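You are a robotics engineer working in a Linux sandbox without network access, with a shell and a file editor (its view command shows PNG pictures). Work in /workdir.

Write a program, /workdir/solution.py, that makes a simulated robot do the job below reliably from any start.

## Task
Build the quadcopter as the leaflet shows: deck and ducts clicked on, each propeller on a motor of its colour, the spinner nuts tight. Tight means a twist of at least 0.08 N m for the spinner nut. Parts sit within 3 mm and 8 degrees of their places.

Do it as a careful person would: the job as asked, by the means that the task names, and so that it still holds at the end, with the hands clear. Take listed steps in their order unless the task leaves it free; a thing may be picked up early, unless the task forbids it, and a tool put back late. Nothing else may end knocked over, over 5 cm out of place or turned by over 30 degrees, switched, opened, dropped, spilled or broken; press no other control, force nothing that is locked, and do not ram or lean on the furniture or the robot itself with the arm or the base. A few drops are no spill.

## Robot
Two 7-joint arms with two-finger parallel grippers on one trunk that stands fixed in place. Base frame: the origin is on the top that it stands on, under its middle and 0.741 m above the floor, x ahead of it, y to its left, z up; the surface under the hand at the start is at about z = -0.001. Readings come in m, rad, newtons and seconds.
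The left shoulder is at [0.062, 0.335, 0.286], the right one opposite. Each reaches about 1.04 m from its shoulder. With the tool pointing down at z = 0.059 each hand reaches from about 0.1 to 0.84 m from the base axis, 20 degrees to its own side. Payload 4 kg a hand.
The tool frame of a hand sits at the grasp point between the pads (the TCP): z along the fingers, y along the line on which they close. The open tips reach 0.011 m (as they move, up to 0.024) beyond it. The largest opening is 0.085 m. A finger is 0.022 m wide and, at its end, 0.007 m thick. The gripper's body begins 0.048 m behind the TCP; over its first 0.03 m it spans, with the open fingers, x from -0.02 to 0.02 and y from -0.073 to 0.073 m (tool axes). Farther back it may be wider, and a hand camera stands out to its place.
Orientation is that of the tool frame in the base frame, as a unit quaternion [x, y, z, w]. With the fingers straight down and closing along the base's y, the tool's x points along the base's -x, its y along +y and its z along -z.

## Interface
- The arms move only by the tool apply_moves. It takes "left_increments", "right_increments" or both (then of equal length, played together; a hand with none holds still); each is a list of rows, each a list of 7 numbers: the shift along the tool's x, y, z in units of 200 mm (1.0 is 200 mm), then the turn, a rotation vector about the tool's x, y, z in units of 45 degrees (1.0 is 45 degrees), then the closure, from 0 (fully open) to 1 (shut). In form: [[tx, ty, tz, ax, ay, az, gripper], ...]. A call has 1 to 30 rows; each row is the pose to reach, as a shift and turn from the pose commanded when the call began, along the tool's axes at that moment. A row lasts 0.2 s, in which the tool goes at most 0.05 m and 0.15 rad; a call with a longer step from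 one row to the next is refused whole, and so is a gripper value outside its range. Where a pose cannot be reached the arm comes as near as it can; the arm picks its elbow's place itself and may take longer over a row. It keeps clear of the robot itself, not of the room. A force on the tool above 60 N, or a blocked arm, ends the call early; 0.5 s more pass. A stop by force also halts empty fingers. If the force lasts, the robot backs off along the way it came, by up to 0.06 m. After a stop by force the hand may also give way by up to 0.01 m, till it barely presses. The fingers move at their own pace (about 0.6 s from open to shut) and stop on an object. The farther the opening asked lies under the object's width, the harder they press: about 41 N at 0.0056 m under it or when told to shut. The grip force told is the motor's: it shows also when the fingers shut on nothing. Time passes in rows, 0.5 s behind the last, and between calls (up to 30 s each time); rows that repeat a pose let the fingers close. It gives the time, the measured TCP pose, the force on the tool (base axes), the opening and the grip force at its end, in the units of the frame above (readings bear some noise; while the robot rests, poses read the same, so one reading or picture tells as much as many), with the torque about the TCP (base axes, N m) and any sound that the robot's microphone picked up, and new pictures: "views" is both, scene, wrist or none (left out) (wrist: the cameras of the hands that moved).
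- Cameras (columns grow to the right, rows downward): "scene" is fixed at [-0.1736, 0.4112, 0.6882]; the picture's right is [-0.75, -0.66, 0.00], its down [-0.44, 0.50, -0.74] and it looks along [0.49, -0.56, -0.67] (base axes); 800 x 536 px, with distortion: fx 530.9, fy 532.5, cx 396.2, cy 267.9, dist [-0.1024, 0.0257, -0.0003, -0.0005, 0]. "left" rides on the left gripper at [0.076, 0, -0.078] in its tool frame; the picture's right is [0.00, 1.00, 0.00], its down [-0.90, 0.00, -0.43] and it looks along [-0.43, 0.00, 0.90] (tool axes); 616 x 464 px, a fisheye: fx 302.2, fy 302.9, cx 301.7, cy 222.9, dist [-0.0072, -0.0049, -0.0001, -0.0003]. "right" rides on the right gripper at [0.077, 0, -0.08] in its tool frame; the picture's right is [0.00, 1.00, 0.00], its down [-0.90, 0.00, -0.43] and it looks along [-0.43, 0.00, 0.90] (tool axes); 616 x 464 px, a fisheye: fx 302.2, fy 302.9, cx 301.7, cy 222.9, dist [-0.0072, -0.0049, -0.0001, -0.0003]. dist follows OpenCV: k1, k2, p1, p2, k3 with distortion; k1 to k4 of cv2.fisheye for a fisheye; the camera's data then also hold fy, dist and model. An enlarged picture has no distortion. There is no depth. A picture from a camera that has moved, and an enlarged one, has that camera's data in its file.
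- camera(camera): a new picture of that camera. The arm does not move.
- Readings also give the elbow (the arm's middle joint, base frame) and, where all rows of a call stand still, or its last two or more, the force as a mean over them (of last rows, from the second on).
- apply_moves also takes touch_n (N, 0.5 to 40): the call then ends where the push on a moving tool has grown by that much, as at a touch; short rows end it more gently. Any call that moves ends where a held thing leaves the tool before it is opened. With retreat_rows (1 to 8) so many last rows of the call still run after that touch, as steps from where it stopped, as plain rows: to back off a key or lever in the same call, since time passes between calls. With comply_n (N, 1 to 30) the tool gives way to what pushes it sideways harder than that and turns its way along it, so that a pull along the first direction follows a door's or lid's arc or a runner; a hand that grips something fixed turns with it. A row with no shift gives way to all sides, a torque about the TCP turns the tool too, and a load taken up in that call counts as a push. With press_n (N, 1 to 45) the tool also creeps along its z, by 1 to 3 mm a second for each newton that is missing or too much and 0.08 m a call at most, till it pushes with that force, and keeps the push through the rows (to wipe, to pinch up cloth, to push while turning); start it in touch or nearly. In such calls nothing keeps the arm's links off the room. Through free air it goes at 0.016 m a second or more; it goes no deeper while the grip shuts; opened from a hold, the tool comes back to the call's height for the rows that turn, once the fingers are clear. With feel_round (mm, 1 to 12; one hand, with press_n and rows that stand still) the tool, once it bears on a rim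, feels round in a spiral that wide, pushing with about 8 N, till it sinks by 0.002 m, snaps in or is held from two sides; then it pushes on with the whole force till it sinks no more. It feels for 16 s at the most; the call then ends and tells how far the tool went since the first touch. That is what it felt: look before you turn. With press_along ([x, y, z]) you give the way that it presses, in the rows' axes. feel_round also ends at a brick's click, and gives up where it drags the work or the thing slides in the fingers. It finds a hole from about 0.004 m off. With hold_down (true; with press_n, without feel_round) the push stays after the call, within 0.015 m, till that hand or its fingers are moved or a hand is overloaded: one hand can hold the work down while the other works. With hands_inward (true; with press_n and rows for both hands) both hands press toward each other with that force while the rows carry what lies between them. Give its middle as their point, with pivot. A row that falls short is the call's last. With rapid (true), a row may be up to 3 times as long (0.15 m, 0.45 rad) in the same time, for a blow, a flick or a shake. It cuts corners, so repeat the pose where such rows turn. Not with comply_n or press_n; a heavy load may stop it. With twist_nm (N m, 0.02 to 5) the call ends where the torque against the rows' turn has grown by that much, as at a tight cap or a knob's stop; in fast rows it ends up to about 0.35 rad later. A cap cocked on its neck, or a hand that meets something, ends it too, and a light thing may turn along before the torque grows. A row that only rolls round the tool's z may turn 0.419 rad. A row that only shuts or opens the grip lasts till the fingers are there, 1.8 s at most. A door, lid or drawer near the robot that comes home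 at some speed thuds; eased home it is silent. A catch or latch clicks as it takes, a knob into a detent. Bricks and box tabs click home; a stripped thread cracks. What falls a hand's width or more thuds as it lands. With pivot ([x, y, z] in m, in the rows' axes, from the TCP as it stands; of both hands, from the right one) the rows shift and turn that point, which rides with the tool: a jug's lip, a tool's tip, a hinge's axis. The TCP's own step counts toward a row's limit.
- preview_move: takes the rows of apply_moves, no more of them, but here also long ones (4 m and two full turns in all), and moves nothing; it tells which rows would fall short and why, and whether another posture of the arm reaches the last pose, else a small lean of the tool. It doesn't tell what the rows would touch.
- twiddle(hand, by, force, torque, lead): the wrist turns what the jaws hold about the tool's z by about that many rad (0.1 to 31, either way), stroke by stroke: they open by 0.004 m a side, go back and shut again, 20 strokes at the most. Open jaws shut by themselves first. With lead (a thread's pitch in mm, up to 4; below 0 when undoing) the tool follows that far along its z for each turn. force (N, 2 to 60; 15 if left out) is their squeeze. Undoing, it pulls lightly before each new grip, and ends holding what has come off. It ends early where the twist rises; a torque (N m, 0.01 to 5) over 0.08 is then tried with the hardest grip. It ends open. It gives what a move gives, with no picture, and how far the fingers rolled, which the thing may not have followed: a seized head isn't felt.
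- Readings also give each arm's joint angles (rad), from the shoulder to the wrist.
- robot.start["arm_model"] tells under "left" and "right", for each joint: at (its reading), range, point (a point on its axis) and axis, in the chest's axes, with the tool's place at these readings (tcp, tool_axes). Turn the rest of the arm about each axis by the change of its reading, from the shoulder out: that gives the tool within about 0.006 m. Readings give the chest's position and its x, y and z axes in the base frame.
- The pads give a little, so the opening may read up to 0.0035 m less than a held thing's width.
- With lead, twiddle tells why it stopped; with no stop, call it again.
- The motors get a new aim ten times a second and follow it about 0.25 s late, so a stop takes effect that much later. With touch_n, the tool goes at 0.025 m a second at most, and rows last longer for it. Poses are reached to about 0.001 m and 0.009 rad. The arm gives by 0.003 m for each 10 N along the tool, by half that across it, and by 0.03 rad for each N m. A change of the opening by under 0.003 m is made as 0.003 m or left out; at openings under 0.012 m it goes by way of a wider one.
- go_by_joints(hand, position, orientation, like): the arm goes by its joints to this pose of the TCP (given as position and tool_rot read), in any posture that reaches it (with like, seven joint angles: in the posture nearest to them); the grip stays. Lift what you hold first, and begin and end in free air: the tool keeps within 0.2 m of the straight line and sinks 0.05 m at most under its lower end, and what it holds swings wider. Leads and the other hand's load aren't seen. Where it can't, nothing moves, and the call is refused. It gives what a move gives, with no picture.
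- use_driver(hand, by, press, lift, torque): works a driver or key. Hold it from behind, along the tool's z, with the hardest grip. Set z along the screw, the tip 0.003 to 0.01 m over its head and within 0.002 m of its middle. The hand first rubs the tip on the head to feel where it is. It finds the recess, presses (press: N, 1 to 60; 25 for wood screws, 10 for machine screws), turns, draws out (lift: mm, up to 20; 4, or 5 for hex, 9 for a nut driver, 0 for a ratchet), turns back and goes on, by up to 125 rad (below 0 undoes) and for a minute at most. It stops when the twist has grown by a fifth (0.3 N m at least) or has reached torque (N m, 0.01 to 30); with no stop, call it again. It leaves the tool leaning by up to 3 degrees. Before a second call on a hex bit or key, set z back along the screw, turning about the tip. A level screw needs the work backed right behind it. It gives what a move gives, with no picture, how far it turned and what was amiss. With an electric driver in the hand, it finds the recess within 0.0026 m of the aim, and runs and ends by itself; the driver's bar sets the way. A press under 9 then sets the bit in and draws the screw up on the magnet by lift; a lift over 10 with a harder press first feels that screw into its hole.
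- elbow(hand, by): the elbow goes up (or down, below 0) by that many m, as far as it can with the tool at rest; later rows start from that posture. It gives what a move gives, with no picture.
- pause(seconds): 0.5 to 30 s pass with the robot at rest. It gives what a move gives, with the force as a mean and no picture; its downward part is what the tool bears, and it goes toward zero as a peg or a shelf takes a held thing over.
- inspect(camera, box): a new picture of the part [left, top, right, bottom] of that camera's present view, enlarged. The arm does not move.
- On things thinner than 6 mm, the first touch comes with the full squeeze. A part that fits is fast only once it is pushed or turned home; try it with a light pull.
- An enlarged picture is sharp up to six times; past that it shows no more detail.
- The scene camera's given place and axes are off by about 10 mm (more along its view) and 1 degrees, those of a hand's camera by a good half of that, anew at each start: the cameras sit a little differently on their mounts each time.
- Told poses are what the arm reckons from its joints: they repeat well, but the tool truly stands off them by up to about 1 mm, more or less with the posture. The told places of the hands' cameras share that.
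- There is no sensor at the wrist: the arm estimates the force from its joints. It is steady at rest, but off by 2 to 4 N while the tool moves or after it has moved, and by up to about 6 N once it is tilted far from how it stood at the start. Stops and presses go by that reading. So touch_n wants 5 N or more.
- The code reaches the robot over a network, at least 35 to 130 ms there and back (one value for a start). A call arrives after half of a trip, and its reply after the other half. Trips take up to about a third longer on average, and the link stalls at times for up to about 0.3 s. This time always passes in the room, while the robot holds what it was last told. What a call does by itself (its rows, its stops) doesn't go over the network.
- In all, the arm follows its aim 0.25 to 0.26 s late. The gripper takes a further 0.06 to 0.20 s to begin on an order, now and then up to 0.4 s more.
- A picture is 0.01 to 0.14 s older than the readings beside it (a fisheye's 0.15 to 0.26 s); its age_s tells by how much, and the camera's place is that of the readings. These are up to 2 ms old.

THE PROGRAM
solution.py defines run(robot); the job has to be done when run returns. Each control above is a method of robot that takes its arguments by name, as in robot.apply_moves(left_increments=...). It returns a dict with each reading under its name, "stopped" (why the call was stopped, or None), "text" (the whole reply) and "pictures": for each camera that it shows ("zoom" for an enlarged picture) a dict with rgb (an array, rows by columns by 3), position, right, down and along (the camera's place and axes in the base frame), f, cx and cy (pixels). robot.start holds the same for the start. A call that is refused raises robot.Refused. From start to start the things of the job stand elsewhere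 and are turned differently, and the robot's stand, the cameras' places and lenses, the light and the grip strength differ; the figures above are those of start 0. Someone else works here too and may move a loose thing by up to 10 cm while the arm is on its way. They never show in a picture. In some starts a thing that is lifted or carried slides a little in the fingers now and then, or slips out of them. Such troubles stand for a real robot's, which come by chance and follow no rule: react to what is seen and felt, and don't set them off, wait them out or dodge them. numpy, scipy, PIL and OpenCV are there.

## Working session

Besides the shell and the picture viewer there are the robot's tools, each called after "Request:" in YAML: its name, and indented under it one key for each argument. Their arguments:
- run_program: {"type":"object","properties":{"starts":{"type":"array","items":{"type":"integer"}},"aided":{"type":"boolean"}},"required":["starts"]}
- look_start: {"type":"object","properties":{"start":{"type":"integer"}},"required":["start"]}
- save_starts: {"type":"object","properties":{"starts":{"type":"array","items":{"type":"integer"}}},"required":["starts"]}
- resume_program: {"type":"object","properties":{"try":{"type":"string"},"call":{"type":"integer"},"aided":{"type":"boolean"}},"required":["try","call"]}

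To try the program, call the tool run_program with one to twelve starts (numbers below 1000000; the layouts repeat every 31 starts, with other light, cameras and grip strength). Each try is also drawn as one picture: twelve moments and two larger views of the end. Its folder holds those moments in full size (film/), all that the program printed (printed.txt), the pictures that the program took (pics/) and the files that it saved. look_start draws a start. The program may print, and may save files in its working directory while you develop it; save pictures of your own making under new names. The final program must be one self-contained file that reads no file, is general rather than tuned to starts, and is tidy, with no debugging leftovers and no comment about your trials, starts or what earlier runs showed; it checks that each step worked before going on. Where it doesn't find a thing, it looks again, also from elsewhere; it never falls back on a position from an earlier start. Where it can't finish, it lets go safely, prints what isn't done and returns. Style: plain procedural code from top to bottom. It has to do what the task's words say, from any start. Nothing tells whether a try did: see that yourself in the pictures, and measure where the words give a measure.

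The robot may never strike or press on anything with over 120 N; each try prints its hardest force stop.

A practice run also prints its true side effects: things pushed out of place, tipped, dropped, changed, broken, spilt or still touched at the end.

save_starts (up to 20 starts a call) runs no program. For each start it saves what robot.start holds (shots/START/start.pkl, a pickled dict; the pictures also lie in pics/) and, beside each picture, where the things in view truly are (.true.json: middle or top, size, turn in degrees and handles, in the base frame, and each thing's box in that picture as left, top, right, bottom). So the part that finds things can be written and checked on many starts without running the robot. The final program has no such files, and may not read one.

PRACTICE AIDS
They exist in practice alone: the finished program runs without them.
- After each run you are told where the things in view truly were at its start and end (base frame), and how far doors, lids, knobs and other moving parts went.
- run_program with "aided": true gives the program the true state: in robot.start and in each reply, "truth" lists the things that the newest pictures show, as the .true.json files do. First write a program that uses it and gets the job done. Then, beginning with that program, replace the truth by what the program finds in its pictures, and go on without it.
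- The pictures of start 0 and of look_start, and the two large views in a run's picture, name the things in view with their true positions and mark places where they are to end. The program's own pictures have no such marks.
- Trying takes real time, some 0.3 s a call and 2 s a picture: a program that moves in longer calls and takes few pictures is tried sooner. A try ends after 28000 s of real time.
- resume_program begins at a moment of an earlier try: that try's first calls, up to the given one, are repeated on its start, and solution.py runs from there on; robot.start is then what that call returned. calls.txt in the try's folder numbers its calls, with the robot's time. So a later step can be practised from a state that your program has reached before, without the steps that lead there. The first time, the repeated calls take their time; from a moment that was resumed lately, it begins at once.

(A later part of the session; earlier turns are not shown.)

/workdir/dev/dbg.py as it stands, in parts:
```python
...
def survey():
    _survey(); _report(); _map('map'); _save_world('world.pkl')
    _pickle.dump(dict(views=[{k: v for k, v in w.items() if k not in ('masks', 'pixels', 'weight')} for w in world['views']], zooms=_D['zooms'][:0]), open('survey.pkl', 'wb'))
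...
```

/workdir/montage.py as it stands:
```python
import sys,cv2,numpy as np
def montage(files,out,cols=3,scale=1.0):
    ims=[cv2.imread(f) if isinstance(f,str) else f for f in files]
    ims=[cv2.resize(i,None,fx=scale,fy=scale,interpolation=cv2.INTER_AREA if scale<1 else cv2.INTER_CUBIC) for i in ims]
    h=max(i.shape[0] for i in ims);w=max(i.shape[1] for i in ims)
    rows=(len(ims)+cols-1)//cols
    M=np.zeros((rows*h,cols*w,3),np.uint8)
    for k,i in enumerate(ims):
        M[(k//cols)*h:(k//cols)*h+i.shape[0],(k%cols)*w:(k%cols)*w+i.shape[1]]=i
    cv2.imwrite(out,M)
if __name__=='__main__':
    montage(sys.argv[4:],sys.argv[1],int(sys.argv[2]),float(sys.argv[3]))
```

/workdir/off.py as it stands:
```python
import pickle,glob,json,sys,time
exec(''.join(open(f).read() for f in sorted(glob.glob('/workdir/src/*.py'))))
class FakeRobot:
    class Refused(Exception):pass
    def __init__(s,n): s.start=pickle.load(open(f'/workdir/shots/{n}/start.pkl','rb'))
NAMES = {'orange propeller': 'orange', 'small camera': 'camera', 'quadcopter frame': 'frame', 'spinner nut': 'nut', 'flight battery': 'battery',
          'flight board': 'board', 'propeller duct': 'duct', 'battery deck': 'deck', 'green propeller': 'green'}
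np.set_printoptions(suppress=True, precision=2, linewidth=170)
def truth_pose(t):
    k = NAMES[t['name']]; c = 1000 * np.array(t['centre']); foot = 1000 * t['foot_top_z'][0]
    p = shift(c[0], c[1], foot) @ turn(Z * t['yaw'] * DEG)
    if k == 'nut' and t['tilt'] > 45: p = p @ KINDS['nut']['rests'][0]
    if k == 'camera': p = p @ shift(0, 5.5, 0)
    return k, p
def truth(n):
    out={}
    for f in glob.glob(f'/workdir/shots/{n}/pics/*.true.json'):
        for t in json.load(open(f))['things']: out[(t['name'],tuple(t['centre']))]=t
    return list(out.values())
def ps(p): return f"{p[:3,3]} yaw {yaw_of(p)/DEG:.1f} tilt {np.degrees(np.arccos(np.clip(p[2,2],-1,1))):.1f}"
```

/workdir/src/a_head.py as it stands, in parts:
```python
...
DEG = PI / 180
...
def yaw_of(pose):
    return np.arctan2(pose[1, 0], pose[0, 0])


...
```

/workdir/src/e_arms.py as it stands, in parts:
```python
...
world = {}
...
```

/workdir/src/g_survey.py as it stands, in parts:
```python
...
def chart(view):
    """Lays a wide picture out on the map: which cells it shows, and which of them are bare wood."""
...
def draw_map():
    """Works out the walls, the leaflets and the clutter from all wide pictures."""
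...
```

Request:
run_program:
  starts: [0,1,2,3,5,7]

```text
start 0: the program crashed; ended at 743 s after 444 calls; force stops 0; side effects: qc prop3 is still touched; picture: runs/017_start0/film.png
truly, at the start (base frame, m): quadcopter frame middle [0.28, -0.137, 0.021], turned 176.0 degrees; flight board middle [0.466, -0.154, 0.006], turned -152.0 degrees; small camera middle [0.466, -0.422, 0.013], turned -12.0 degrees; flight battery middle [0.353, -0.458, 0.013], turned -156.0 degrees; orange propeller middle [0.403, -0.307, 0.019], turned -81.0 degrees; green propeller middle [0.444, -0.301, 0.019], turned -81.0 degrees; green propeller middle [0.486, -0.294, 0.019], turned -81.0 degrees; orange propeller middle [0.527, -0.288, 0.019], turned -81.0 degrees; battery deck middle [0.199, -0.378, 0.006], turned -95.0 degrees; propeller duct middle [0.176, 0.156, 0.012], turned -45.0 degrees; propeller duct middle [0.202, 0.025, 0.012], turned -161.0 degrees; propeller duct middle [0.454, 0.214, 0.012], turned 77.0 degrees; propeller duct middle [0.422, -0.008, 0.012], turned 6.0 degrees; spinner nut middle [0.511, -0.202, 0.007], turned 163.0 degrees; spinner nut middle [0.303, -0.331, 0.007], turned 11.0 degrees; spinner nut middle [0.504, -0.008, 0.007], turned -85.0 degrees
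truly, at the end (base frame, m): quadcopter frame middle [0.28, -0.138, 0.021], turned 176.0 degrees; flight board middle [0.28, -0.141, 0.022], turned 176.0 degrees; small camera middle [0.284, -0.081, 0.025], turned 176.0 degrees; flight battery middle [0.281, -0.142, 0.057], turned -4.0 degrees; orange propeller middle [0.21, -0.183, 0.03], turned -94.0 degrees; green propeller middle [0.345, -0.192, 0.03], turned 86.0 degrees; green propeller middle [0.486, -0.295, 0.019], turned -81.0 degrees; orange propeller middle [0.35, -0.092, 0.102], turned -87.0 degrees; battery deck middle [0.28, -0.142, 0.044], turned -4.0 degrees; propeller duct middle [0.216, -0.083, 0.024], turned 177.0 degrees; propeller duct middle [0.345, -0.192, 0.024], turned -91.0 degrees; propeller duct middle [0.351, -0.092, 0.024], turned -3.0 degrees; propeller duct middle [0.209, -0.183, 0.024], turned 87.0 degrees; spinner nut middle [0.511, -0.202, 0.007], turned 163.0 degrees; spinner nut middle [0.303, -0.331, 0.007], turned 11.0 degrees; spinner nut middle [0.504, -0.008, 0.007], turned -85.0 degrees
Traceback (most recent call last):
  File "solution.py", line 1976, in run
    try: _run(_Robot(robot))
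         ~~~~^^^^^^^^^^^^^^^
  File "solution.py", line 1860, in run
    missing = build()
  File "solution.py", line 1852, in build
    advance(jobs)
    ~~~~~~~^^^^^^
  File "solution.py", line 1986, in advance
    _p('==== ADVANCE', [j[0] for j in jobs], 'call', _D['calls']); _advance(jobs)
                                                                   ~~~~~~~~^^^^^^
  File "solution.py", line 1830, in advance
    if mount(*plans[0]):
       ~~~~~^^^^^^^^^^^
  File "solution.py", line 1909, in g
    try: r = f(*a, **k)
             ~^^^^^^^^^
  File "solution.py", line 1803, in mount
    put_away(hand)
    ~~~~~~~~^^^^^^
  File "solution.py", line 1909, in g
    try: r = f(*a, **k)
             ~^^^^^^^^^
  File "solution.py", line 1733, in put_away
    rest = min(KINDS[thing["kind"]]["rests"], key=lambda rest: angle_between(rest[2, :3], thing["source"][2, :3]) + rest[2, 3] / 99)
  File "solution.py", line 1733, in <lambda>
    rest = min(KINDS[thing["kind"]]["rests"], key=lambda rest: angle_between(rest[2, :3], thing["source"][2, :3]) + rest[2, 3] / 99)
                                                                                          ~~~~~^^^^^^^^^^
KeyError: 'source'

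start 1: the program ran to its end; ended at 329 s after 180 calls; force stops 0; side effects: none; picture: runs/017_start1/film.png
truly, at the start (base frame, m): quadcopter frame middle [0.309, -0.173, 0.012], turned -101.0 degrees; flight board middle [0.22, -0.451, -0.003], turned -37.0 degrees; small camera middle [0.173, -0.362, 0.004], turned 23.0 degrees; flight battery middle [0.434, -0.469, 0.004], turned 161.0 degrees; orange propeller middle [0.259, -0.359, 0.011], turned -100.0 degrees; green propeller middle [0.3, -0.366, 0.011], turned -100.0 degrees; green propeller middle [0.341, -0.373, 0.011], turned -100.0 degrees; orange propeller middle [0.383, -0.38, 0.011], turned -100.0 degrees; battery deck middle [0.138, -0.188, -0.003], turned 123.0 degrees; propeller duct middle [0.148, -0.006, 0.004], turned 52.0 degrees; propeller duct middle [0.175, 0.174, 0.004], turned 44.0 degrees; propeller duct middle [0.515, 0.103, 0.004], turned 34.0 degrees; propeller duct middle [0.323, 0.026, 0.004], turned 4.0 degrees; spinner nut middle [0.335, -0.478, -0.002], turned -9.0 degrees; spinner nut middle [0.527, -0.476, -0.002], turned 146.0 degrees; spinner nut middle [0.283, -0.287, -0.002], turned -43.0 degrees
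truly, at the end (base frame, m): quadcopter frame middle [0.308, -0.174, 0.012], turned -101.0 degrees; flight board middle [0.312, -0.174, 0.013], turned 79.0 degrees; small camera middle [0.251, -0.163, 0.016], turned -101.0 degrees; flight battery middle [0.434, -0.469, 0.004], turned 161.0 degrees; orange propeller middle [0.259, -0.359, 0.011], turned -100.0 degrees; green propeller middle [0.3, -0.366, 0.011], turned -100.0 degrees; green propeller middle [0.341, -0.373, 0.011], turned -100.0 degrees; orange propeller middle [0.383, -0.38, 0.011], turned -100.0 degrees; battery deck middle [0.312, -0.174, 0.035], turned -101.0 degrees; propeller duct middle [0.148, -0.006, 0.004], turned 52.0 degrees; propeller duct middle [0.175, 0.174, 0.004], turned 44.0 degrees; propeller duct middle [0.515, 0.103, 0.004], turned 34.0 degrees; propeller duct middle [0.323, 0.026, 0.004], turned 4.0 degrees; spinner nut middle [0.335, -0.478, -0.002], turned -9.0 degrees; spinner nut middle [0.527, -0.476, -0.002], turned 146.0 degrees; spinner nut middle [0.344, -0.296, -0.002], turned 54.0 degrees
Not fitted: battery, duct, duct, duct, duct, orange propeller, green propeller, orange propeller, green propeller, spinner nut, spinner nut, spinner nut, spinner nut.

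start 2: the program crashed; ended at 746 s after 458 calls; force stops 0; side effects: qc prop1 is still touched; picture: runs/017_start2/film.png
truly, at the start (base frame, m): quadcopter frame middle [0.322, -0.07, 0.016], turned -86.0 degrees; flight board middle [0.189, 0.0, 0.001], turned 155.0 degrees; small camera middle [0.51, -0.112, 0.008], turned 6.0 degrees; flight battery middle [0.058, -0.211, 0.008], turned -111.0 degrees; orange propeller middle [0.296, -0.266, 0.014], turned -88.0 degrees; green propeller middle [0.338, -0.265, 0.014], turned -88.0 degrees; green propeller middle [0.38, -0.263, 0.014], turned -88.0 degrees; orange propeller middle [0.422, -0.262, 0.014], turned -88.0 degrees; battery deck middle [0.308, -0.354, 0.001], turned -85.0 degrees; propeller duct middle [0.332, 0.235, 0.007], turned -10.0 degrees; propeller duct middle [0.324, 0.095, 0.007], turned 112.0 degrees; propeller duct middle [0.564, 0.259, 0.007], turned -100.0 degrees; propeller duct middle [0.448, 0.091, 0.007], turned -102.0 degrees; spinner nut middle [0.474, -0.065, 0.002], turned 28.0 degrees; spinner nut middle [0.487, -0.001, 0.002], turned -19.0 degrees; spinner nut middle [0.421, -0.076, 0.002], turned 12.0 degrees
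truly, at the end (base frame, m): quadcopter frame middle [0.322, -0.07, 0.016], turned -87.0 degrees; flight board middle [0.326, -0.07, 0.017], turned 94.0 degrees; small camera middle [0.265, -0.074, 0.02], turned -86.0 degrees; flight battery middle [0.327, -0.07, 0.053], turned 93.0 degrees; orange propeller middle [0.268, -0.006, 0.025], turned 4.0 degrees; green propeller middle [0.277, -0.141, 0.097], turned -5.0 degrees; green propeller middle [0.368, 0.001, 0.025], turned 4.0 degrees; orange propeller middle [0.376, -0.135, 0.025], turned 4.0 degrees; battery deck middle [0.326, -0.07, 0.039], turned -87.0 degrees; propeller duct middle [0.276, -0.141, 0.019], turned 3.0 degrees; propeller duct middle [0.368, 0.001, 0.019], turned 4.0 degrees; propeller duct middle [0.268, -0.005, 0.019], turned -176.0 degrees; propeller duct middle [0.376, -0.135, 0.019], turned 3.0 degrees; spinner nut middle [0.474, -0.065, 0.002], turned 28.0 degrees; spinner nut middle [0.487, -0.001, 0.002], turned -19.0 degrees; spinner nut middle [0.417, -0.075, 0.001], turned 101.0 degrees
Traceback (most recent call last):
  File "solution.py", line 1976, in run
    try: _run(_Robot(robot))
         ~~~~^^^^^^^^^^^^^^^
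  File "solution.py", line 1860, in run
    missing = build()
  File "solution.py", line 1852, in build
    advance(jobs)
    ~~~~~~~^^^^^^
  File "solution.py", line 1986, in advance
    _p('==== ADVANCE', [j[0] for j in jobs], 'call', _D['calls']); _advance(jobs)
                                                                   ~~~~~~~~^^^^^^
  File "solution.py", line 1830, in advance
    if mount(*plans[0]):
       ~~~~~^^^^^^^^^^^
  File "solution.py", line 1909, in g
    try: r = f(*a, **k)
             ~^^^^^^^^^
  File "solution.py", line 1803, in mount
    put_away(hand)
    ~~~~~~~~^^^^^^
  File "solution.py", line 1909, in g
    try: r = f(*a, **k)
             ~^^^^^^^^^
  File "solution.py", line 1733, in put_away
    rest = min(KINDS[thing["kind"]]["rests"], key=lambda rest: angle_between(rest[2, :3], thing["source"][2, :3]) + rest[2, 3] / 99)
  File "solution.py", line 1733, in <lambda>
    rest = min(KINDS[thing["kind"]]["rests"], key=lambda rest: angle_between(rest[2, :3], thing["source"][2, :3]) + rest[2, 3] / 99)
                                                                                          ~~~~~^^^^^^^^^^
KeyError: 'source'

start 3: the program ran to its end; ended at 1440 s after 739 calls; force stops 1, the hardest at 60 N; side effects: none; picture: runs/017_start3/film.png
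truly, at the start (base frame, m): quadcopter frame middle [0.38, -0.046, 0.021], turned -69.0 degrees; flight board middle [0.188, -0.117, 0.006], turned -122.0 degrees; small camera middle [0.521, -0.058, 0.013], turned -96.0 degrees; flight battery middle [0.506, -0.285, 0.013], turned 19.0 degrees; orange propeller middle [0.381, -0.21, 0.019], turned -78.0 degrees; green propeller middle [0.422, -0.201, 0.019], turned -78.0 degrees; green propeller middle [0.463, -0.192, 0.019], turned -78.0 degrees; orange propeller middle [0.504, -0.183, 0.019], turned -78.0 degrees; battery deck middle [0.319, -0.342, 0.006], turned -125.0 degrees; propeller duct middle [0.219, 0.255, 0.012], turned 180.0 degrees; propeller duct middle [0.2, -0.011, 0.012], turned -72.0 degrees; propeller duct middle [0.572, 0.268, 0.012], turned 46.0 degrees; propeller duct middle [0.323, 0.126, 0.012], turned -65.0 degrees; spinner nut middle [0.172, -0.235, 0.007], turned 71.0 degrees; spinner nut middle [0.5, 0.056, 0.007], turned 81.0 degrees; spinner nut middle [0.703, -0.289, 0.007], turned -51.0 degrees
truly, at the end (base frame, m): quadcopter frame middle [0.36, -0.044, 0.021], turned -72.0 degrees; flight board middle [0.364, -0.043, 0.022], turned -72.0 degrees; small camera middle [0.306, -0.062, 0.025], turned -72.0 degrees; flight battery middle [0.365, -0.043, 0.057], turned -72.0 degrees; orange propeller middle [0.429, -0.093, 0.03], turned -161.0 degrees; green propeller middle [0.386, 0.036, 0.03], turned -162.0 degrees; green propeller middle [0.334, -0.124, 0.03], turned 18.0 degrees; orange propeller middle [0.291, 0.005, 0.03], turned 19.0 degrees; battery deck middle [0.364, -0.043, 0.044], turned 108.0 degrees; propeller duct middle [0.292, 0.005, 0.025], turned 109.0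 degrees; propeller duct middle [0.429, -0.093, 0.025], turned 17.0 degrees; propeller duct middle [0.334, -0.124, 0.025], turned 109.0 degrees; propeller duct middle [0.387, 0.036, 0.025], turned 100.0 degrees; spinner nut middle [0.43, 0.23, 0.009], turned -97.0 degrees; spinner nut middle [0.429, -0.093, 0.045], turned 14.0 degrees; spinner nut middle [0.703, -0.289, 0.007], turned -51.0 degrees
Not fitted: spinner nut, spinner nut, spinner nut.

start 5: the program ran to its end; ended at 365 s after 191 calls; force stops 0; side effects: none; picture: runs/017_start5/film.png
truly, at the start (base frame, m): quadcopter frame middle [0.323, -0.305, 0.015], turned -97.0 degrees; flight board middle [0.18, -0.342, 0.0], turned -73.0 degrees; small camera middle [0.237, -0.563, 0.007], turned -101.0 degrees; flight battery middle [0.404, -0.582, 0.007], turned 99.0 degrees; orange propeller middle [0.235, -0.454, 0.013], turned -103.0 degrees; green propeller middle [0.275, -0.463, 0.013], turned -103.0 degrees; green propeller middle [0.316, -0.473, 0.013], turned -103.0 degrees; orange propeller middle [0.357, -0.483, 0.013], turned -103.0 degrees; battery deck middle [0.064, -0.477, 0.0], turned -27.0 degrees; propeller duct middle [0.333, 0.021, 0.007], turned -99.0 degrees; propeller duct middle [0.108, -0.145, 0.007], turned 178.0 degrees; propeller duct middle [0.438, -0.071, 0.007], turned 22.0 degrees; propeller duct middle [0.259, -0.099, 0.007], turned 51.0 degrees; spinner nut middle [0.073, -0.405, 0.001], turned -5.0 degrees; spinner nut middle [0.168, -0.282, 0.001], turned -53.0 degrees; spinner nut middle [0.433, -0.33, 0.001], turned -100.0 degrees
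truly, at the end (base frame, m): quadcopter frame middle [0.319, -0.26, 0.015], turned -97.0 degrees; flight board middle [0.323, -0.26, 0.016], turned 83.0 degrees; small camera middle [0.263, -0.253, 0.019], turned -97.0 degrees; flight battery middle [0.404, -0.582, 0.007], turned 99.0 degrees; orange propeller middle [0.235, -0.454, 0.013], turned -103.0 degrees; green propeller middle [0.275, -0.463, 0.013], turned -103.0 degrees; green propeller middle [0.316, -0.473, 0.013], turned -103.0 degrees; orange propeller middle [0.357, -0.483, 0.013], turned -103.0 degrees; battery deck middle [0.064, -0.477, 0.0], turned -27.0 degrees; propeller duct middle [0.333, 0.021, 0.007], turned -99.0 degrees; propeller duct middle [0.108, -0.145, 0.007], turned 178.0 degrees; propeller duct middle [0.438, -0.071, 0.007], turned 22.0 degrees; propeller duct middle [0.259, -0.099, 0.007], turned 51.0 degrees; spinner nut middle [0.073, -0.405, 0.001], turned -5.0 degrees; spinner nut middle [0.168, -0.282, 0.001], turned -53.0 degrees; spinner nut middle [0.433, -0.33, 0.001], turned -100.0 degrees
Not fitted: deck, battery, duct, duct, duct, duct, orange propeller, green propeller, orange propeller, green propeller, spinner nut, spinner nut, spinner nut, spinner nut.

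start 7: the program crashed; ended at 805 s after 436 calls; force stops 2, the hardest at 91 N; side effects: qc duct2 is still touched; pressed on wally- with the arm or base; picture: runs/017_start7/film.png
truly, at the start (base frame, m): quadcopter frame middle [0.271, -0.513, 0.021], turned -97.0 degrees; flight board middle [0.157, -0.437, 0.006], turned 44.0 degrees; small camera middle [0.195, -0.631, 0.013], turned 84.0 degrees; flight battery middle [0.052, -0.654, 0.013], turned -18.0 degrees; orange propeller middle [0.236, -0.723, 0.019], turned -92.0 degrees; green propeller middle [0.278, -0.724, 0.019], turned -92.0 degrees; green propeller middle [0.32, -0.725, 0.019], turned -92.0 degrees; orange propeller middle [0.362, -0.726, 0.019], turned -92.0 degrees; battery deck middle [0.096, -0.518, 0.006], turned 45.0 degrees; propeller duct middle [0.257, -0.198, 0.012], turned 78.0 degrees; propeller duct middle [0.221, -0.324, 0.012], turned 36.0 degrees; propeller duct middle [0.489, -0.287, 0.012], turned 8.0 degrees; propeller duct middle [0.355, -0.345, 0.012], turned -110.0 degrees; spinner nut middle [0.404, -0.588, 0.007], turned -128.0 degrees; spinner nut middle [0.398, -0.513, 0.007], turned 96.0 degrees; spinner nut middle [0.147, -0.736, 0.007], turned -78.0 degrees
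truly, at the end (base frame, m): quadcopter frame middle [0.289, -0.309, 0.021], turned 177.0 degrees; flight board middle [0.288, -0.312, 0.022], turned 178.0 degrees; small camera middle [0.291, -0.251, 0.025], turned 177.0 degrees; flight battery middle [0.289, -0.312, 0.056], turned 177.0 degrees; orange propeller middle [0.236, -0.723, 0.019], turned -92.0 degrees; green propeller middle [0.278, -0.724, 0.019], turned -92.0 degrees; green propeller middle [0.32, -0.725, 0.019], turned -92.0 degrees; orange propeller middle [0.362, -0.726, 0.019], turned -92.0 degrees; battery deck middle [0.289, -0.313, 0.044], turned 177.0 degrees; propeller duct middle [0.145, 0.035, 0.012], turned 168.0 degrees; propeller duct middle [0.219, -0.355, 0.024], turned 88.0 degrees; propeller duct middle [0.114, -0.169, 0.308], turned 138.0 degrees; propeller duct middle [0.354, -0.362, 0.024], turned -3.0 degrees; spinner nut middle [0.404, -0.588, 0.007], turned -128.0 degrees; spinner nut middle [0.398, -0.513, 0.007], turned 96.0 degrees; spinner nut middle [0.147, -0.736, 0.007], turned -78.0 degrees
Traceback (most recent call last):
  File "solution.py", line 1976, in run
    try: _run(_Robot(robot))
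         ~~~~^^^^^^^^^^^^^^^
  File "solution.py", line 1860, in run
    missing = build()
  File "solution.py", line 1852, in build
    advance(jobs)
    ~~~~~~~^^^^^^
  File "solution.py", line 1986, in advance
    _p('==== ADVANCE', [j[0] for j in jobs], 'call', _D['calls']); _advance(jobs)
                                                                   ~~~~~~~~^^^^^^
  File "solution.py", line 1830, in advance
    if mount(*plans[0]):
       ~~~~~^^^^^^^^^^^
  File "solution.py", line 1909, in g
    try: r = f(*a, **k)
             ~^^^^^^^^^
  File "solution.py", line 1803, in mount
    put_away(hand)
    ~~~~~~~~^^^^^^
  File "solution.py", line 1909, in g
    try: r = f(*a, **k)
             ~^^^^^^^^^
  File "solution.py", line 1733, in put_away
    rest = min(KINDS[thing["kind"]]["rests"], key=lambda rest: angle_between(rest[2, :3], thing["source"][2, :3]) + rest[2, 3] / 99)
  File "solution.py", line 1733, in <lambda>
    rest = min(KINDS[thing["kind"]]["rests"], key=lambda rest: angle_between(rest[2, :3], thing["source"][2, :3]) + rest[2, 3] / 99)
                                                                                          ~~~~~^^^^^^^^^^
KeyError: 'source'
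```

```bash
cd /workdir
grep -n "STOP" runs/017_start7/log.txt | grep -v "as much as was asked" | cut -c1-330; tail -75 runs/017_start7/log.txt | grep -v "THING\|File\|\^\|~~" | head -32 | cut -c1-260; grep "ROOM\|ARM" runs/017_start7/log.txt
```

```text
38:        #26 apply_moves {} pos [ 594.  -396.2  336.5] F [-3.0, 0.2, -1.2] M [0.05, -0.39, 0.11] open 0.0851 0.0 STOP ['stops so far: 1', 'stopped in row 9 (right hand): the arm was blocked; the commanded pose is now the measured one']
41:        #27 apply_moves {} pos [ 615.3 -352.6  334.6] F [-2.0, -2.0, -3.0] M [0.25, -0.2, 0.27] open 0.0851 0.1 STOP ['stops so far: 2', 'stopped in row 9 (right hand): the arm was blocked (hand on something outside); the commanded pose is now the measured one']
44:        #28 apply_moves {} pos [ 596.7 -377.4  349.5] F [-0.9, -2.3, 0.6] M [0.39, -0.18, 0.15] open 0.0851 0.1 STOP ['stops so far: 3', 'stopped in row 12 (right hand): the arm was blocked (hand on something outside); the commanded pose is now the measured one']
131:        #70 apply_moves {} pos [ 637.7 -418.   321.8] F [1.1, -1.0, 0.2] M [0.01, 0.14, 0.24] open 0.0851 0.0 STOP ['stops so far: 4, the hardest at 91 N', 'stopped in row 14 (right hand): the force on the tool passed its limit at 91 N (the readings are from after the stop); the commanded pose is now the measured one']
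817:    #349 apply_moves {} pos [ 247.5 -337.8   47.6] F [0.0, 0.9, -0.9] M [-0.12, 0.12, 0.18] open 0.036 0.0 STOP ['stops so far: 4, the hardest at 91 N', 'stopped in row 3 (left hand): the held thing left the tool; the commanded pose is now the measured one']
959:          #413 apply_moves {} pos [ -21.7 -752.2  314.9] F [0.3, 13.4, -0.4] M [0.36, -0.31, 0.49] open 0.0056 44.3 STOP ['the right wrist leant on something, up to 41 N', 'hardest press of base, trunk or arm so far: 34 N', 'stops so far: 5, the hardest at 91 N', 'stopped in row 6 (right hand): the arm was blocked (hand on s
962:          #414 apply_moves {} pos [ -22.2 -750.1  313.5] F [-1.2, 1.1, -2.0] M [0.26, -0.35, 0.28] open 0.0048 43.9 STOP ['the right wrist leant on something, up to 46 N', 'hardest press of base, trunk or arm so far: 42 N', 'stops so far: 6, the hardest at 91 N', 'stopped in row 3 (right hand): the arm was blocked (hand on s
965:          #415 apply_moves {} pos [   7.1 -753.2  297.7] F [1.2, 3.0, -3.2] M [0.12, 0.09, 0.36] open 0.0048 43.3 STOP ['the right wrist leant on something, up to 20 N', 'hardest press of base, trunk or arm so far: 42 N', 'stops so far: 7, the hardest at 91 N', 'stopped in row 6 (right hand): the arm was blocked; the command
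970:          #416 apply_moves {} pos [  24.8 -752.9  298.8] F [-0.8, 0.0, -3.9] M [0.24, -0.2, 0.15] open 0.0048 44.4 STOP ['the right forearm leant on something, up to 38 N', 'hardest press of base, trunk or arm so far: 42 N', 'stops so far: 8, the hardest at 91 N', 'stopped in row 4 (right hand): the arm was blocked (forearm 
973:          #417 apply_moves {} pos [  24.8 -753.1  299.2] F [-0.3, 0.1, -3.8] M [0.34, -0.07, 0.18] open 0.0048 43.9 STOP ['the right forearm leant on something, up to 61 N', 'hardest press of base, trunk or arm so far: 57 N', 'stops so far: 9, the hardest at 91 N', 'stopped in row 3 (right hand): the arm was blocked; the com
976:          #418 apply_moves {} pos [ 116.6 -758.   275.5] F [-0.7, -0.5, -2.7] M [0.32, -0.25, 0.25] open 0.0048 44.5 STOP ['hardest press of base, trunk or arm so far: 57 N', 'stops so far: 10, the hardest at 91 N', 'stopped in row 7 (right hand): the arm was blocked; the commanded pose is now the measured one']
982:          #420 apply_moves {} pos [ 575.  -653.1  298.4] F [-3.4, -1.3, 2.3] M [0.22, -0.25, 0.12] open 0.0051 44.7 STOP ['hardest press of base, trunk or arm so far: 57 N', 'stops so far: 11, the hardest at 91 N', 'stopped in row 4 (right hand): the arm was blocked; the commanded pose is now the measured one']
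998:          #427 apply_moves {} pos [ 596.  -517.3  311.1] F [-19.1, -1.0, -0.2] M [0.23, -0.31, -0.19] open 0.0064 45.9 STOP ['hardest press of base, trunk or arm so far: 57 N', 'stops so far: 12, the hardest at 91 N', 'stopped in row 4 (right hand): the arm was blocked; the commanded pose is now the measured one']
1001:          #428 apply_moves {} pos [ 601.  -515.9  306.9] F [-4.9, 0.8, -1.8] M [0.09, -0.05, 0.38] open 0.0048 43.9 STOP ['hardest press of base, trunk or arm so far: 57 N', 'stops so far: 13, the hardest at 91 N', 'stopped in row 9 (right hand): the arm was blocked; the commanded pose is now the measured one']
1004:          #429 apply_moves {} pos [ 595.9 -507.4  303.3] F [-1.1, 0.6, -5.6] M [-0.05, -0.19, 0.15] open 0.0048 43.5 STOP ['hardest press of base, trunk or arm so far: 57 N', 'stops so far: 14, the hardest at 91 N', 'stopped in row 11 (right hand): the force on the tool passed its limit at 85 N (the readings are from after 
1009:          #430 apply_moves {} pos [ 616.6 -332.4  307.7] F [-7.8, -1.2, -1.8] M [0.2, -0.39, 0.13] open 0.0048 43.1 STOP ['the right forearm leant on something, up to 32 N', 'hardest press of base, trunk or arm so far: 57 N', 'stops so far: 15, the hardest at 91 N', 'stopped in row 9 (right hand): the arm was blocked (forea
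1012:          #431 apply_moves {} pos [ 622.7 -319.7  303.8] F [0.5, -0.2, -3.4] M [0.04, 0.09, 0.3] open 0.0045 43.0 STOP ['the right forearm leant on something, up to 65 N', 'hardest press of base, trunk or arm so far: 62 N', 'stops so far: 16, the hardest at 91 N', 'stopped in row 6 (right hand): the arm was blocked (forearm
1015:          #432 apply_moves {} pos [ 622.1 -299.2  302.4] F [-4.1, -1.0, -4.0] M [0.15, -0.56, 0.16] open 0.0048 43.8 STOP ['the right forearm leant on something, up to 179 N', 'hardest press of base, trunk or arm so far: 177 N', 'stops so far: 17, the hardest at 91 N', 'stopped in row 9 (right hand): the arm was blocked (fo
          #430 apply_moves {} pos [ 616.6 -332.4  307.7] F [-7.8, -1.2, -1.8] M [0.2, -0.39, 0.13] open 0.0048 43.1 STOP ['the right forearm leant on something, up to 32 N', 'hardest press of base, trunk or arm so far: 57 N', 'stops so far: 15, the hardest at 
        < travel False  (2.5s)
        > travel right [ 661.23 -301.85  308.61] yaw 137.7 tilt 180.0 [call 430 t 789.9]
          #431 apply_moves {} pos [ 622.7 -319.7  303.8] F [0.5, -0.2, -3.4] M [0.04, 0.09, 0.3] open 0.0045 43.0 STOP ['the right forearm leant on something, up to 65 N', 'hardest press of base, trunk or arm so far: 62 N', 'stops so far: 16, the hardest at 91
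        < travel False  (1.9s)
        > travel right [ 661.23 -301.85  308.61] yaw 47.7 tilt 180.0 [call 431 t 791.6]
          #432 apply_moves {} pos [ 622.1 -299.2  302.4] F [-4.1, -1.0, -4.0] M [0.15, -0.56, 0.16] open 0.0048 43.8 STOP ['the right forearm leant on something, up to 179 N', 'hardest press of base, trunk or arm so far: 177 N', 'stops so far: 17, the hardest 
        < travel False  (2.4s)
      < look_at False  (6.7s)
      > look_at [  44.73 -220.69   -1.39] 310 1.7999999999999998 [call 432 t 793.9]
        > travel right [ 124.17 -209.44  298.04] yaw -171.9 tilt 165.0 [call 432 t 793.9]
          #433 apply_moves {} pos [ 124.5 -209.1  299. ] F [-0.6, -1.0, -3.4] M [0.21, 0.0, 0.35] open 0.0048 43.7  ['the right forearm leant on something, up to 7 N', 'hardest press of base, trunk or arm so far: 177 N', 'stops so far: 17, the hardest at 91 N'
          > adopt right [ 0.74 -0.25  0.    2.13 -0.15  1.48  2.57] [call 433 t 799.4]
            #434 go_by_joints  pos [ 124.6 -209.6  298. ] F [-2.4, -1.4, -3.6] M [0.25, -0.24, 0.31] open 0.0048 43.4  ['hardest press of base, trunk or arm so far: 177 N', 'stops so far: 17, the hardest at 91 N']
          < adopt None  (2.5s)
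        < travel True  (7.7s)
      < look_at True  (8.9s)
    < sweep None  (78.7s)
  < find_lost None  (104.0s)
  > insert right [-68. -50.  12.] yaw 0.0 tilt 0.0 [call 435 t 802.2]
  < insert False  (0.0s)
  > put_away right [call 435 t 802.2]
    #436 apply_moves {} pos [ 124.4 -209.5  323. ] F [-0.7, -1.8, -2.8] M [0.29, -0.11, 0.14] open 0.0048 43.7  ['hardest press of base, trunk or arm so far: 177 N', 'stops so far: 17, the hardest at 91 N']
Traceback (most recent call last):
ARM left True [-2.2  -0.49  0.11] [ 4.02  2.05 -1.43] -1.32
ARM right True [ 8.89  4.21 -3.74] [ 4.76 11.21 -0.68] -1.46
ROOM {'front': -65, 'right': -820, 'foot': 522, 'back': 717} -7.499999999999999
ARM left True [-2.2  -0.49  0.11] [ 4.02  2.05 -1.43] -1.32
ARM right True [ 8.89  4.21 -3.74] [ 4.76 11.21 -0.68] -1.46
ROOM {'front': -77, 'right': -983, 'foot': 735, 'back': 885} -7.499999999999999
```

View /workdir/runs/017_start7/film.png

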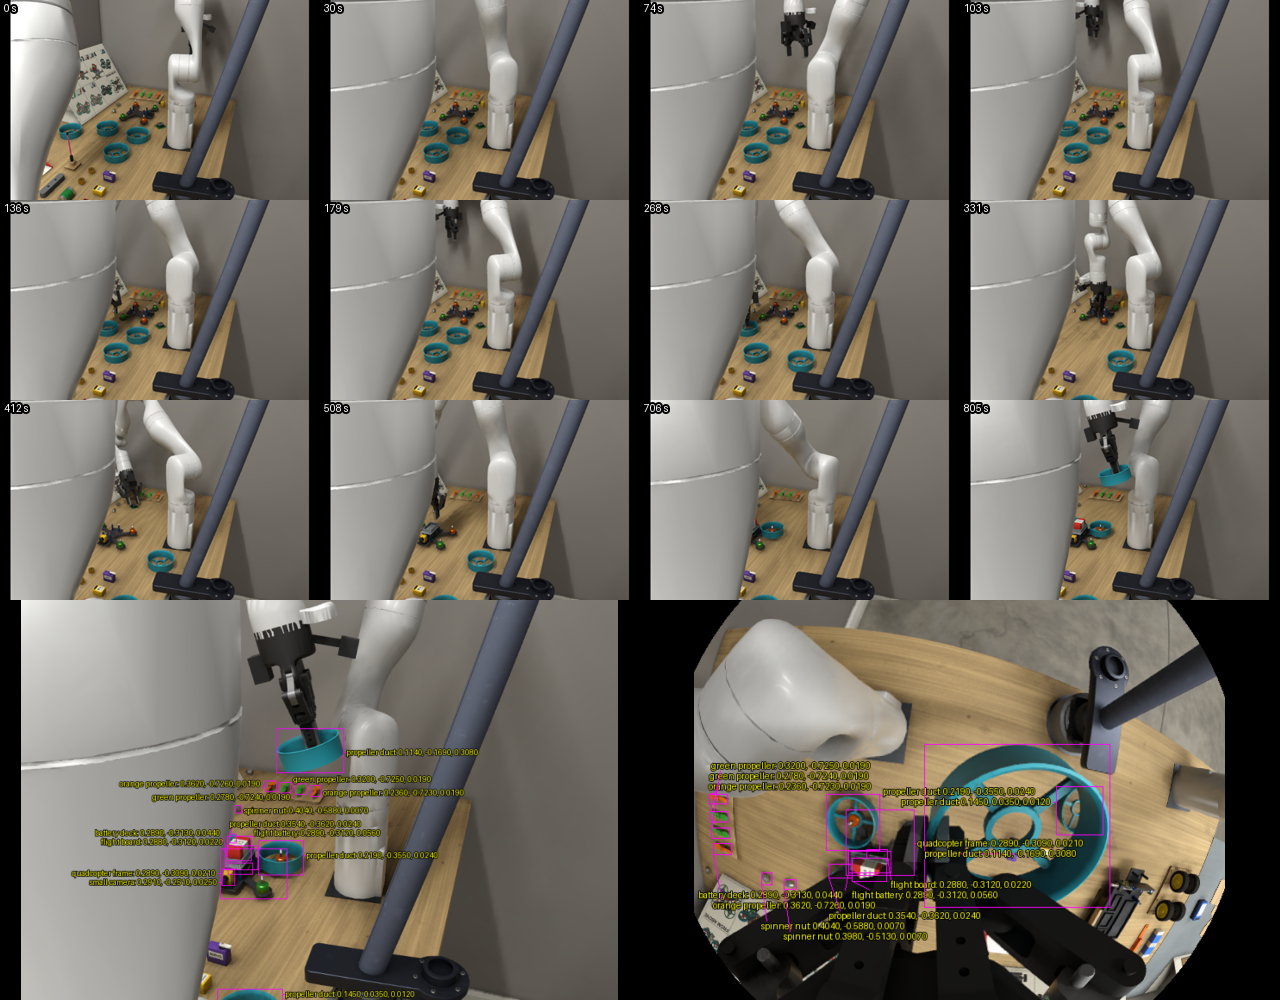

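```bash
cd /workdir
cat > tmp/o5.py <<'E'
exec(open('/workdir/off.py').read())
for d in sys.argv[1:]:
    D=pickle.load(open(f'{d}/survey.pkl','rb')); world.clear(); world.update(pickle.load(open(f'{d}/world.pkl','rb')))
    R=lambda:'%d/%d/%d'%tuple(world['room'][k] for k in('right','foot','back'))
    world['views']=D['views']
    for v in world['views']: chart(v)
    draw_map(); out=[d[-8:],'front %d yaw %.1f'%(world['room']['front'],yaw_of(world['room']['axes'])/DEG),R(),'|']
    for a in world['arms'].values(): a.update(error=np.eye(4),calibrated=False,table=0.)
    world['views']=[]; world['things']=[]
    for i,v in enumerate(D['views'][:8]):
        chart(v); world['views'].append(v)
        if i>=2: draw_map(); out.append(R())
    print(*out)
E
python3 tmp/o5.py runs/017_start*
for s in 7 0 2 3; do echo == $s; awk '/ADVANCE/{f=1} f' runs/017_start$s/log.txt | grep -n " NO \|insert False\|pick False\|SEAT.*False\|passed its\|press_home False\|feel_round" | sed 's/  */ /g' | cut -c1-170 | head -14; done
```

```text
7_start0 front -70 yaw 11.5 -566/530/725 | -562/528/678 -562/529/679 -562/529/702 -562/529/702 -562/529/702 -562/529/702
7_start1 front -88 yaw -9.0 -484/489/684 | -461/491/653 -467/491/653 -475/488/659 -475/488/659 -475/488/659 -477/487/659
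7_start2 front -49 yaw 2.5 -450/553/745 | -447/549/699 -448/549/739 -448/549/739 -448/549/739 -448/549/739 -448/550/739
7_start3 front -50 yaw 11.5 -462/546/740 | -460/546/696 -465/545/695 -465/545/713 -465/545/713 -465/545/713 -464/545/715
7_start5 front -72 yaw -11.5 -564/523/718 | -480/526/708 -547/523/709 -550/528/715 -550/528/715 -554/527/713 -560/525/711
7_start7 front -65 yaw -7.5 -819/522/717 | -475/730/880 -564/730/880 -580/740/890 -579/740/890 -789/526/721 -818/526/721
== 7
635: fit 133 frame+ e0.24 c0.25 NO [ 324.37 -296.46 -1.35] yaw 172.3 tilt 0.1 moved [0.06 0.04 0.12]
636: < insert False (17.4s)
698: fit 134 frame+ e0.19 c0.27 NO [ -52.96 -830.74 -1.46] yaw 64.0 tilt 0.0 moved [0.13 1.25 0.01]
710: #429 apply_moves {} pos [ 595.9 -507.4 303.3] F [-1.1, 0.6, -5.6] M [-0.05, -0.19, 0.15] open 0.0048 43.5 STOP ['hardest press of base, trunk or arm so far: 57 N', '
735: < insert False (0.0s)
== 0
302: #294 apply_moves {'press_n': 12, 'feel_round': 2, 'press_along': [-0.0018540328711243407, 0.0007472072131470941, 0.999998002119751]} pos [ 371.6 -160.7 44.1] F [0.8,
524: fit 149 orange e0.61 c0.45 NO [350.94 -92.01 71.99] yaw 88.1 tilt 2.3 moved [0.09 0.67 0.17]
526: < insert False (4.6s)
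535: fit 150 orange e0.59 c0.43 NO [351. -91.87 72.07] yaw 87.8 tilt 3.3 moved [ 0.05 -0.24 0.32]
537: < insert False (2.1s)
== 2
231: < insert False (1.6s)
318: < pick False (10.4s)
784: fit 158 green e0.46 c0.65 NO [ 275.4 -141.42 65.15] yaw -176.3 tilt 2.9 moved [ 0.54 -0.13 0.62]
786: < insert False (5.2s)
796: fit 159 green e0.41 c0.41 NO [ 275.41 -140.96 66.99] yaw -176.5 tilt 0.5 moved [-0.72 -0.17 -0.35]
798: < insert False (2.4s)
== 3
54: fit 52 camera e0.00 c0.00 NO [525.88 -61.75 -1.61] yaw -95.3 tilt 0.0 moved [-0.24 0.38 -0. ]
55: < pick False (4.9s)
161: SEAT board False [ 1.59 -0.27 -3.35] yaw -0.0 tilt 1.1
205: SEAT board False [ 1.24 -0. -2.8 ] yaw 0.5 tilt 1.2
249: SEAT board False [ 1.19 -0.1 -3.1 ] yaw 0.2 tilt 1.1
575: #364 go_by_joints pos [351.6 21.1 60.8] F [-1.2, -1.4, 4.3] M [-0.05, -0.22, 0.08] open 0.0359 0.0 STOP ['head pan, tilt: [-0.009, 1.033]', 'stops so far: 1, the har
991: fit 191 nut e0.68 c0.31 NO [400.37 169.94 -1.56] yaw 1.6 tilt 0.0 moved [ 0.14 -0.06 0.04]
992: < pick False (7.4s)
1001: fit 192 nut e0.68 c0.35 NO [400.33 170.19 -1.64] yaw 10.3 tilt 0.0 moved [ 0.86 -1. -0.03]
1009: fit 193 nut e0.41 c0.73 NO [264.31 353.83 6.55] yaw 139.0 tilt 90.0 moved [-0.5 1.26 0. ]
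1011: fit 194 nut e0.44 c0.70 NO [252.58 404.98 6.56] yaw -58.5 tilt 90.0 moved [-1.3 1.27 0.01]
1013: fit 195 nut e0.38 c0.63 NO [167.05 357.76 6.54] yaw -40.6 tilt 90.0 moved [ 0.56 -0.13 -0. ]
1079: fit 198 nut e0.69 c0.25 NO [400.4 170.09 -1.57] yaw 10.3 tilt 0.0 moved [-0.02 0.01 0.04]
1080: < pick False (6.0s)
```

```bash
cd /workdir && A(){ awk '/ADVANCE/{f=1} f' runs/017_start$1/log.txt | sed -n "$2" | sed 's/  */ /g; s/M \[[^]]*\] //' | cut -c1-${3:-190}; }; A 7 '618,636p'; echo; A 3 '570,580p' 420; echo; A 2 '226,250p'; A 2 '312,319p' 330; python3 montage.py tmp/m.png 3 0.75 runs/017_start7/f133.jpg runs/017_start0/f149.jpg runs/017_start2/f158.jpg runs/017_start3/f191.jpg $(ls runs/017_start3/f0*.jpg | grep "$(awk '/SEAT board False/{print p; exit} /fit /{p=$2}' runs/017_start3/log.txt)") runs/017_start3/f052.jpg
```

```text
 #393 apply_moves {} pos [ 457.2 -263.2 51.5] F [-0.8, -1.9, -1.7] open 0.02 0.1 ['stops so far: 4, the hardest at 91 N']
 #394 apply_moves {'touch_n': 7} pos [ 457.1 -263.7 29.5] F [-2.1, -0.8, -0.7] open 0.02 0.1 ['stops so far: 4, the hardest at 91 N']
 #395 apply_moves {} pos [ 457.2 -263.7 29.6] F [-2.1, -0.8, -0.5] open 0.0048 44.1 ['stops so far: 4, the hardest at 91 N']
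 #396 apply_moves {} pos [ 457.6 -262.6 43.2] F [0.6, 0.3, -3.6] open 0.0048 44.1 ['stops so far: 4, the hardest at 91 N']
 #397 apply_moves {} pos [ 457.9 -263.1 74.6] F [-0.7, -1.1, -3.1] open 0.0048 44.0 ['stops so far: 4, the hardest at 91 N']
 < pick True (10.2s)
 > insert right [-68. -50. 12.] yaw 0.0 tilt 0.0 [call 397 t 699.3]
 > travel right [ 419.9 -288.96 86.37] yaw -142.7 tilt 179.9 [call 397 t 699.3]
 #398 apply_moves {} pos [ 419.8 -289.4 92.2] F [-0.6, 0.3, -0.5] open 0.0048 44.1 ['stops so far: 4, the hardest at 91 N']
 #399 apply_moves {} pos [ 420. -289. 86.1] F [-0.9, 1.1, -1.1] open 0.0048 44.2 ['stops so far: 4, the hardest at 91 N']
 > adopt right [ 0.11 0.47 0. 2.1 0. 0.57 -2.61] [call 399 t 707.1]
 #400 go_by_joints pos [ 420. -288.8 86.1] F [-2.7, -1.8, -4.3] open 0.0048 43.6 ['stops so far: 4, the hardest at 91 N']
 < adopt None (6.7s)
 < travel True (13.9s)
 > sight_load right [call 400 t 711.6]
 fit 132 duct e0.72 c0.83 ok [ 395.29 -255.75 57.63] yaw 171.7 tilt 3.0 moved [-0.51 -0.97 0.09]
 < sight_load True held [-0.48 41.29 28.6 ] yaw 45.7 tilt 177.1 (1.0s)
 fit 133 frame+ e0.24 c0.25 NO [ 324.37 -296.46 -1.35] yaw 172.3 tilt 0.1 moved [0.06 0.04 0.12]
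 < insert False (17.4s)

 #361 apply_moves {} pos [420.9 18.3 85.6] F [-1.5, 1.8, -1.7] open 0.0359 0.1 ['head pan, tilt: [-0.009, 1.033]']
 > travel right [383.23 35.54 80.53] yaw -160.0 tilt 179.9 [call 361 t 595.8]
 #362 apply_moves {} pos [398. 29.2 81. ] F [-0.5, 1.0, -1.4] open 0.0359 0.0 ['head pan, tilt: [-0.009, 1.033]']
 #363 apply_moves {} pos [383.1 35.2 79.6] F [-1.7, -1.3, -1.9] open 0.0359 0.0 ['head pan, tilt: [-0.009, 1.033]']
 > adopt right [ 0.84 0.68 -0. 1.67 -0. 0.79 2.65] [call 363 t 607.1]
 #364 go_by_joints pos [351.6 21.1 60.8] F [-1.2, -1.4, 4.3] open 0.0359 0.0 STOP ['head pan, tilt: [-0.009, 1.033]', 'stops so far: 1, the hardest at 60 N', 'stopped (right hand): the force on the tool passed its limit at 60 N (the readings are from after the stop); the commanded pose is now the measured one']
 < adopt None (1.5s)
 < travel True (7.8s)
 #365 apply_moves {} pos [384. 36. 38.8] F [-3.0, -0.3, 0.9] open 0.0359 0.1 ['head pan, tilt: [-0.009, 1.033]', 'stops so far: 1, the hardest at 60 N']
 #366 apply_moves {'touch_n': 7} pos [383.2 36.3 38.7] F [-3.3, -1.3, 1.3] open 0.0359 0.1 STOP ['head pan, tilt: [-0.009, 1.033]', 'stops so far: 1, the hardest at 60 N', "stopped in row 4 (right hand): the force on the tool changed by as much as was asked; the commanded pose now lies on the row's line, as far along as the tool got"]
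 #367 apply_moves {'press_n': 18} pos [383.4 37.1 38.3] F [-5.4, -4.8, 18.3] open 0.0367 3.4 ['head pan, tilt: [-0.009, 1.033]', 'stops so far: 1, the hardest at 60 N']

 < pick True (11.3s)
 > insert left [ 0. 4. 43.1] yaw 0.0 tilt 0.0 [call 190 t 316.0]
 > travel left [325.95 -71.18 120.65] yaw -86.1 tilt 170.0 [call 190 t 316.0]
 #191 apply_moves {} pos [ 126.6 -193.1 83. ] F [0.1, -0.9, 0.0] open 0.0452 0.2 STOP ['hardest press of base, trunk or arm so far: 60 N', 'stops so far: 1', 'stopped in row 6 (left hand): t
 < travel False (1.6s)
 < insert False (1.6s)
 > put_away left [call 191 t 317.9]
 > let_go left lost back=0 [call 191 t 317.9]
 #192 apply_moves {} pos [ 126.9 -193.2 83. ] F [0.6, -0.7, 0.3] open 0.0624 0.1 ['hardest press of base, trunk or arm so far: 60 N', 'stops so far: 1']
 < let_go None (1.1s)
 < put_away None (1.1s)
< mount False (14.0s)
==== ADVANCE ['battery'] call 192
> find_lost [call 192 t 318.9]
 > look_at [ 128.32 -193.95 -6.05] 190 1.6000000000000023 [call 192 t 318.9]
 > travel left [ 128.32 -193.95 183.95] yaw 7.4 tilt 180.0 [call 192 t 318.9]
 #193 apply_moves {} pos [ 128.3 -194.3 183.8] F [0.1, -2.7, -0.8] open 0.0624 0.1 ['hardest press of base, trunk or arm so far: 60 N', 'stops so far: 1']
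 < travel True (1.1s)
 #194 apply_moves {} pos [ 128.3 -194.3 183.7] F [0.1, -2.7, -0.7] open 0.0852 0.1 ['hardest press of base, trunk or arm so far: 60 N', 'stops so far: 1']
 fit 80 battery e0.73 c1.00 ok [ 130.41 -175.48 -6.01] yaw -13.0 tilt 0.0 moved [ 0.56 0.14 -0.04]
 recognise left battery [ 127.98 -175.62 8.03] True 0.8s
 < look_at True (4.5s)
 > sweep -0.9999999999999973 False [call 196 t 322.1]
 < sweep None (0.0s)
< find_lost None (4.5s)
 #227 apply_moves {} pos [432.1 -73.6 23.7] F [0.9, -4.0, 2.0] open 0.0144 21.8 ['hardest press of base, trunk or arm so far: 60 N', 'stops so far: 1']
 #228 apply_moves {} pos [431.1 -73.3 30.6] F [0.1, -1.9, -1.1] open 0.0076 0.0 STOP ['hardest press of base, trunk or arm so far: 60 N', 'stops so far: 1', 'stopped in row 4 (left hand): the held thing left the tool; the commanded pose is now the measured one']
 #229 apply_moves {} pos [431.5 -73.4 67.8] F [-0.2, -3.2, -2.7] open 0.0076 0.1 ['hardest press of base, trunk or arm so far: 60 N', 'stops so far: 1']
 > let_go left lost back=0 [call 229 t 371.1]
 #230 apply_moves {} pos [431.4 -73.3 67.5] F [-0.2, -3.0, -2.5] open 0.0264 0.1 ['hardest press of base, trunk or arm so far: 60 N', 'stops so far: 1']
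 < let_go None (0.6s)
 < pick False (10.4s)
 > put_away left [call 230 t 372.3]
```

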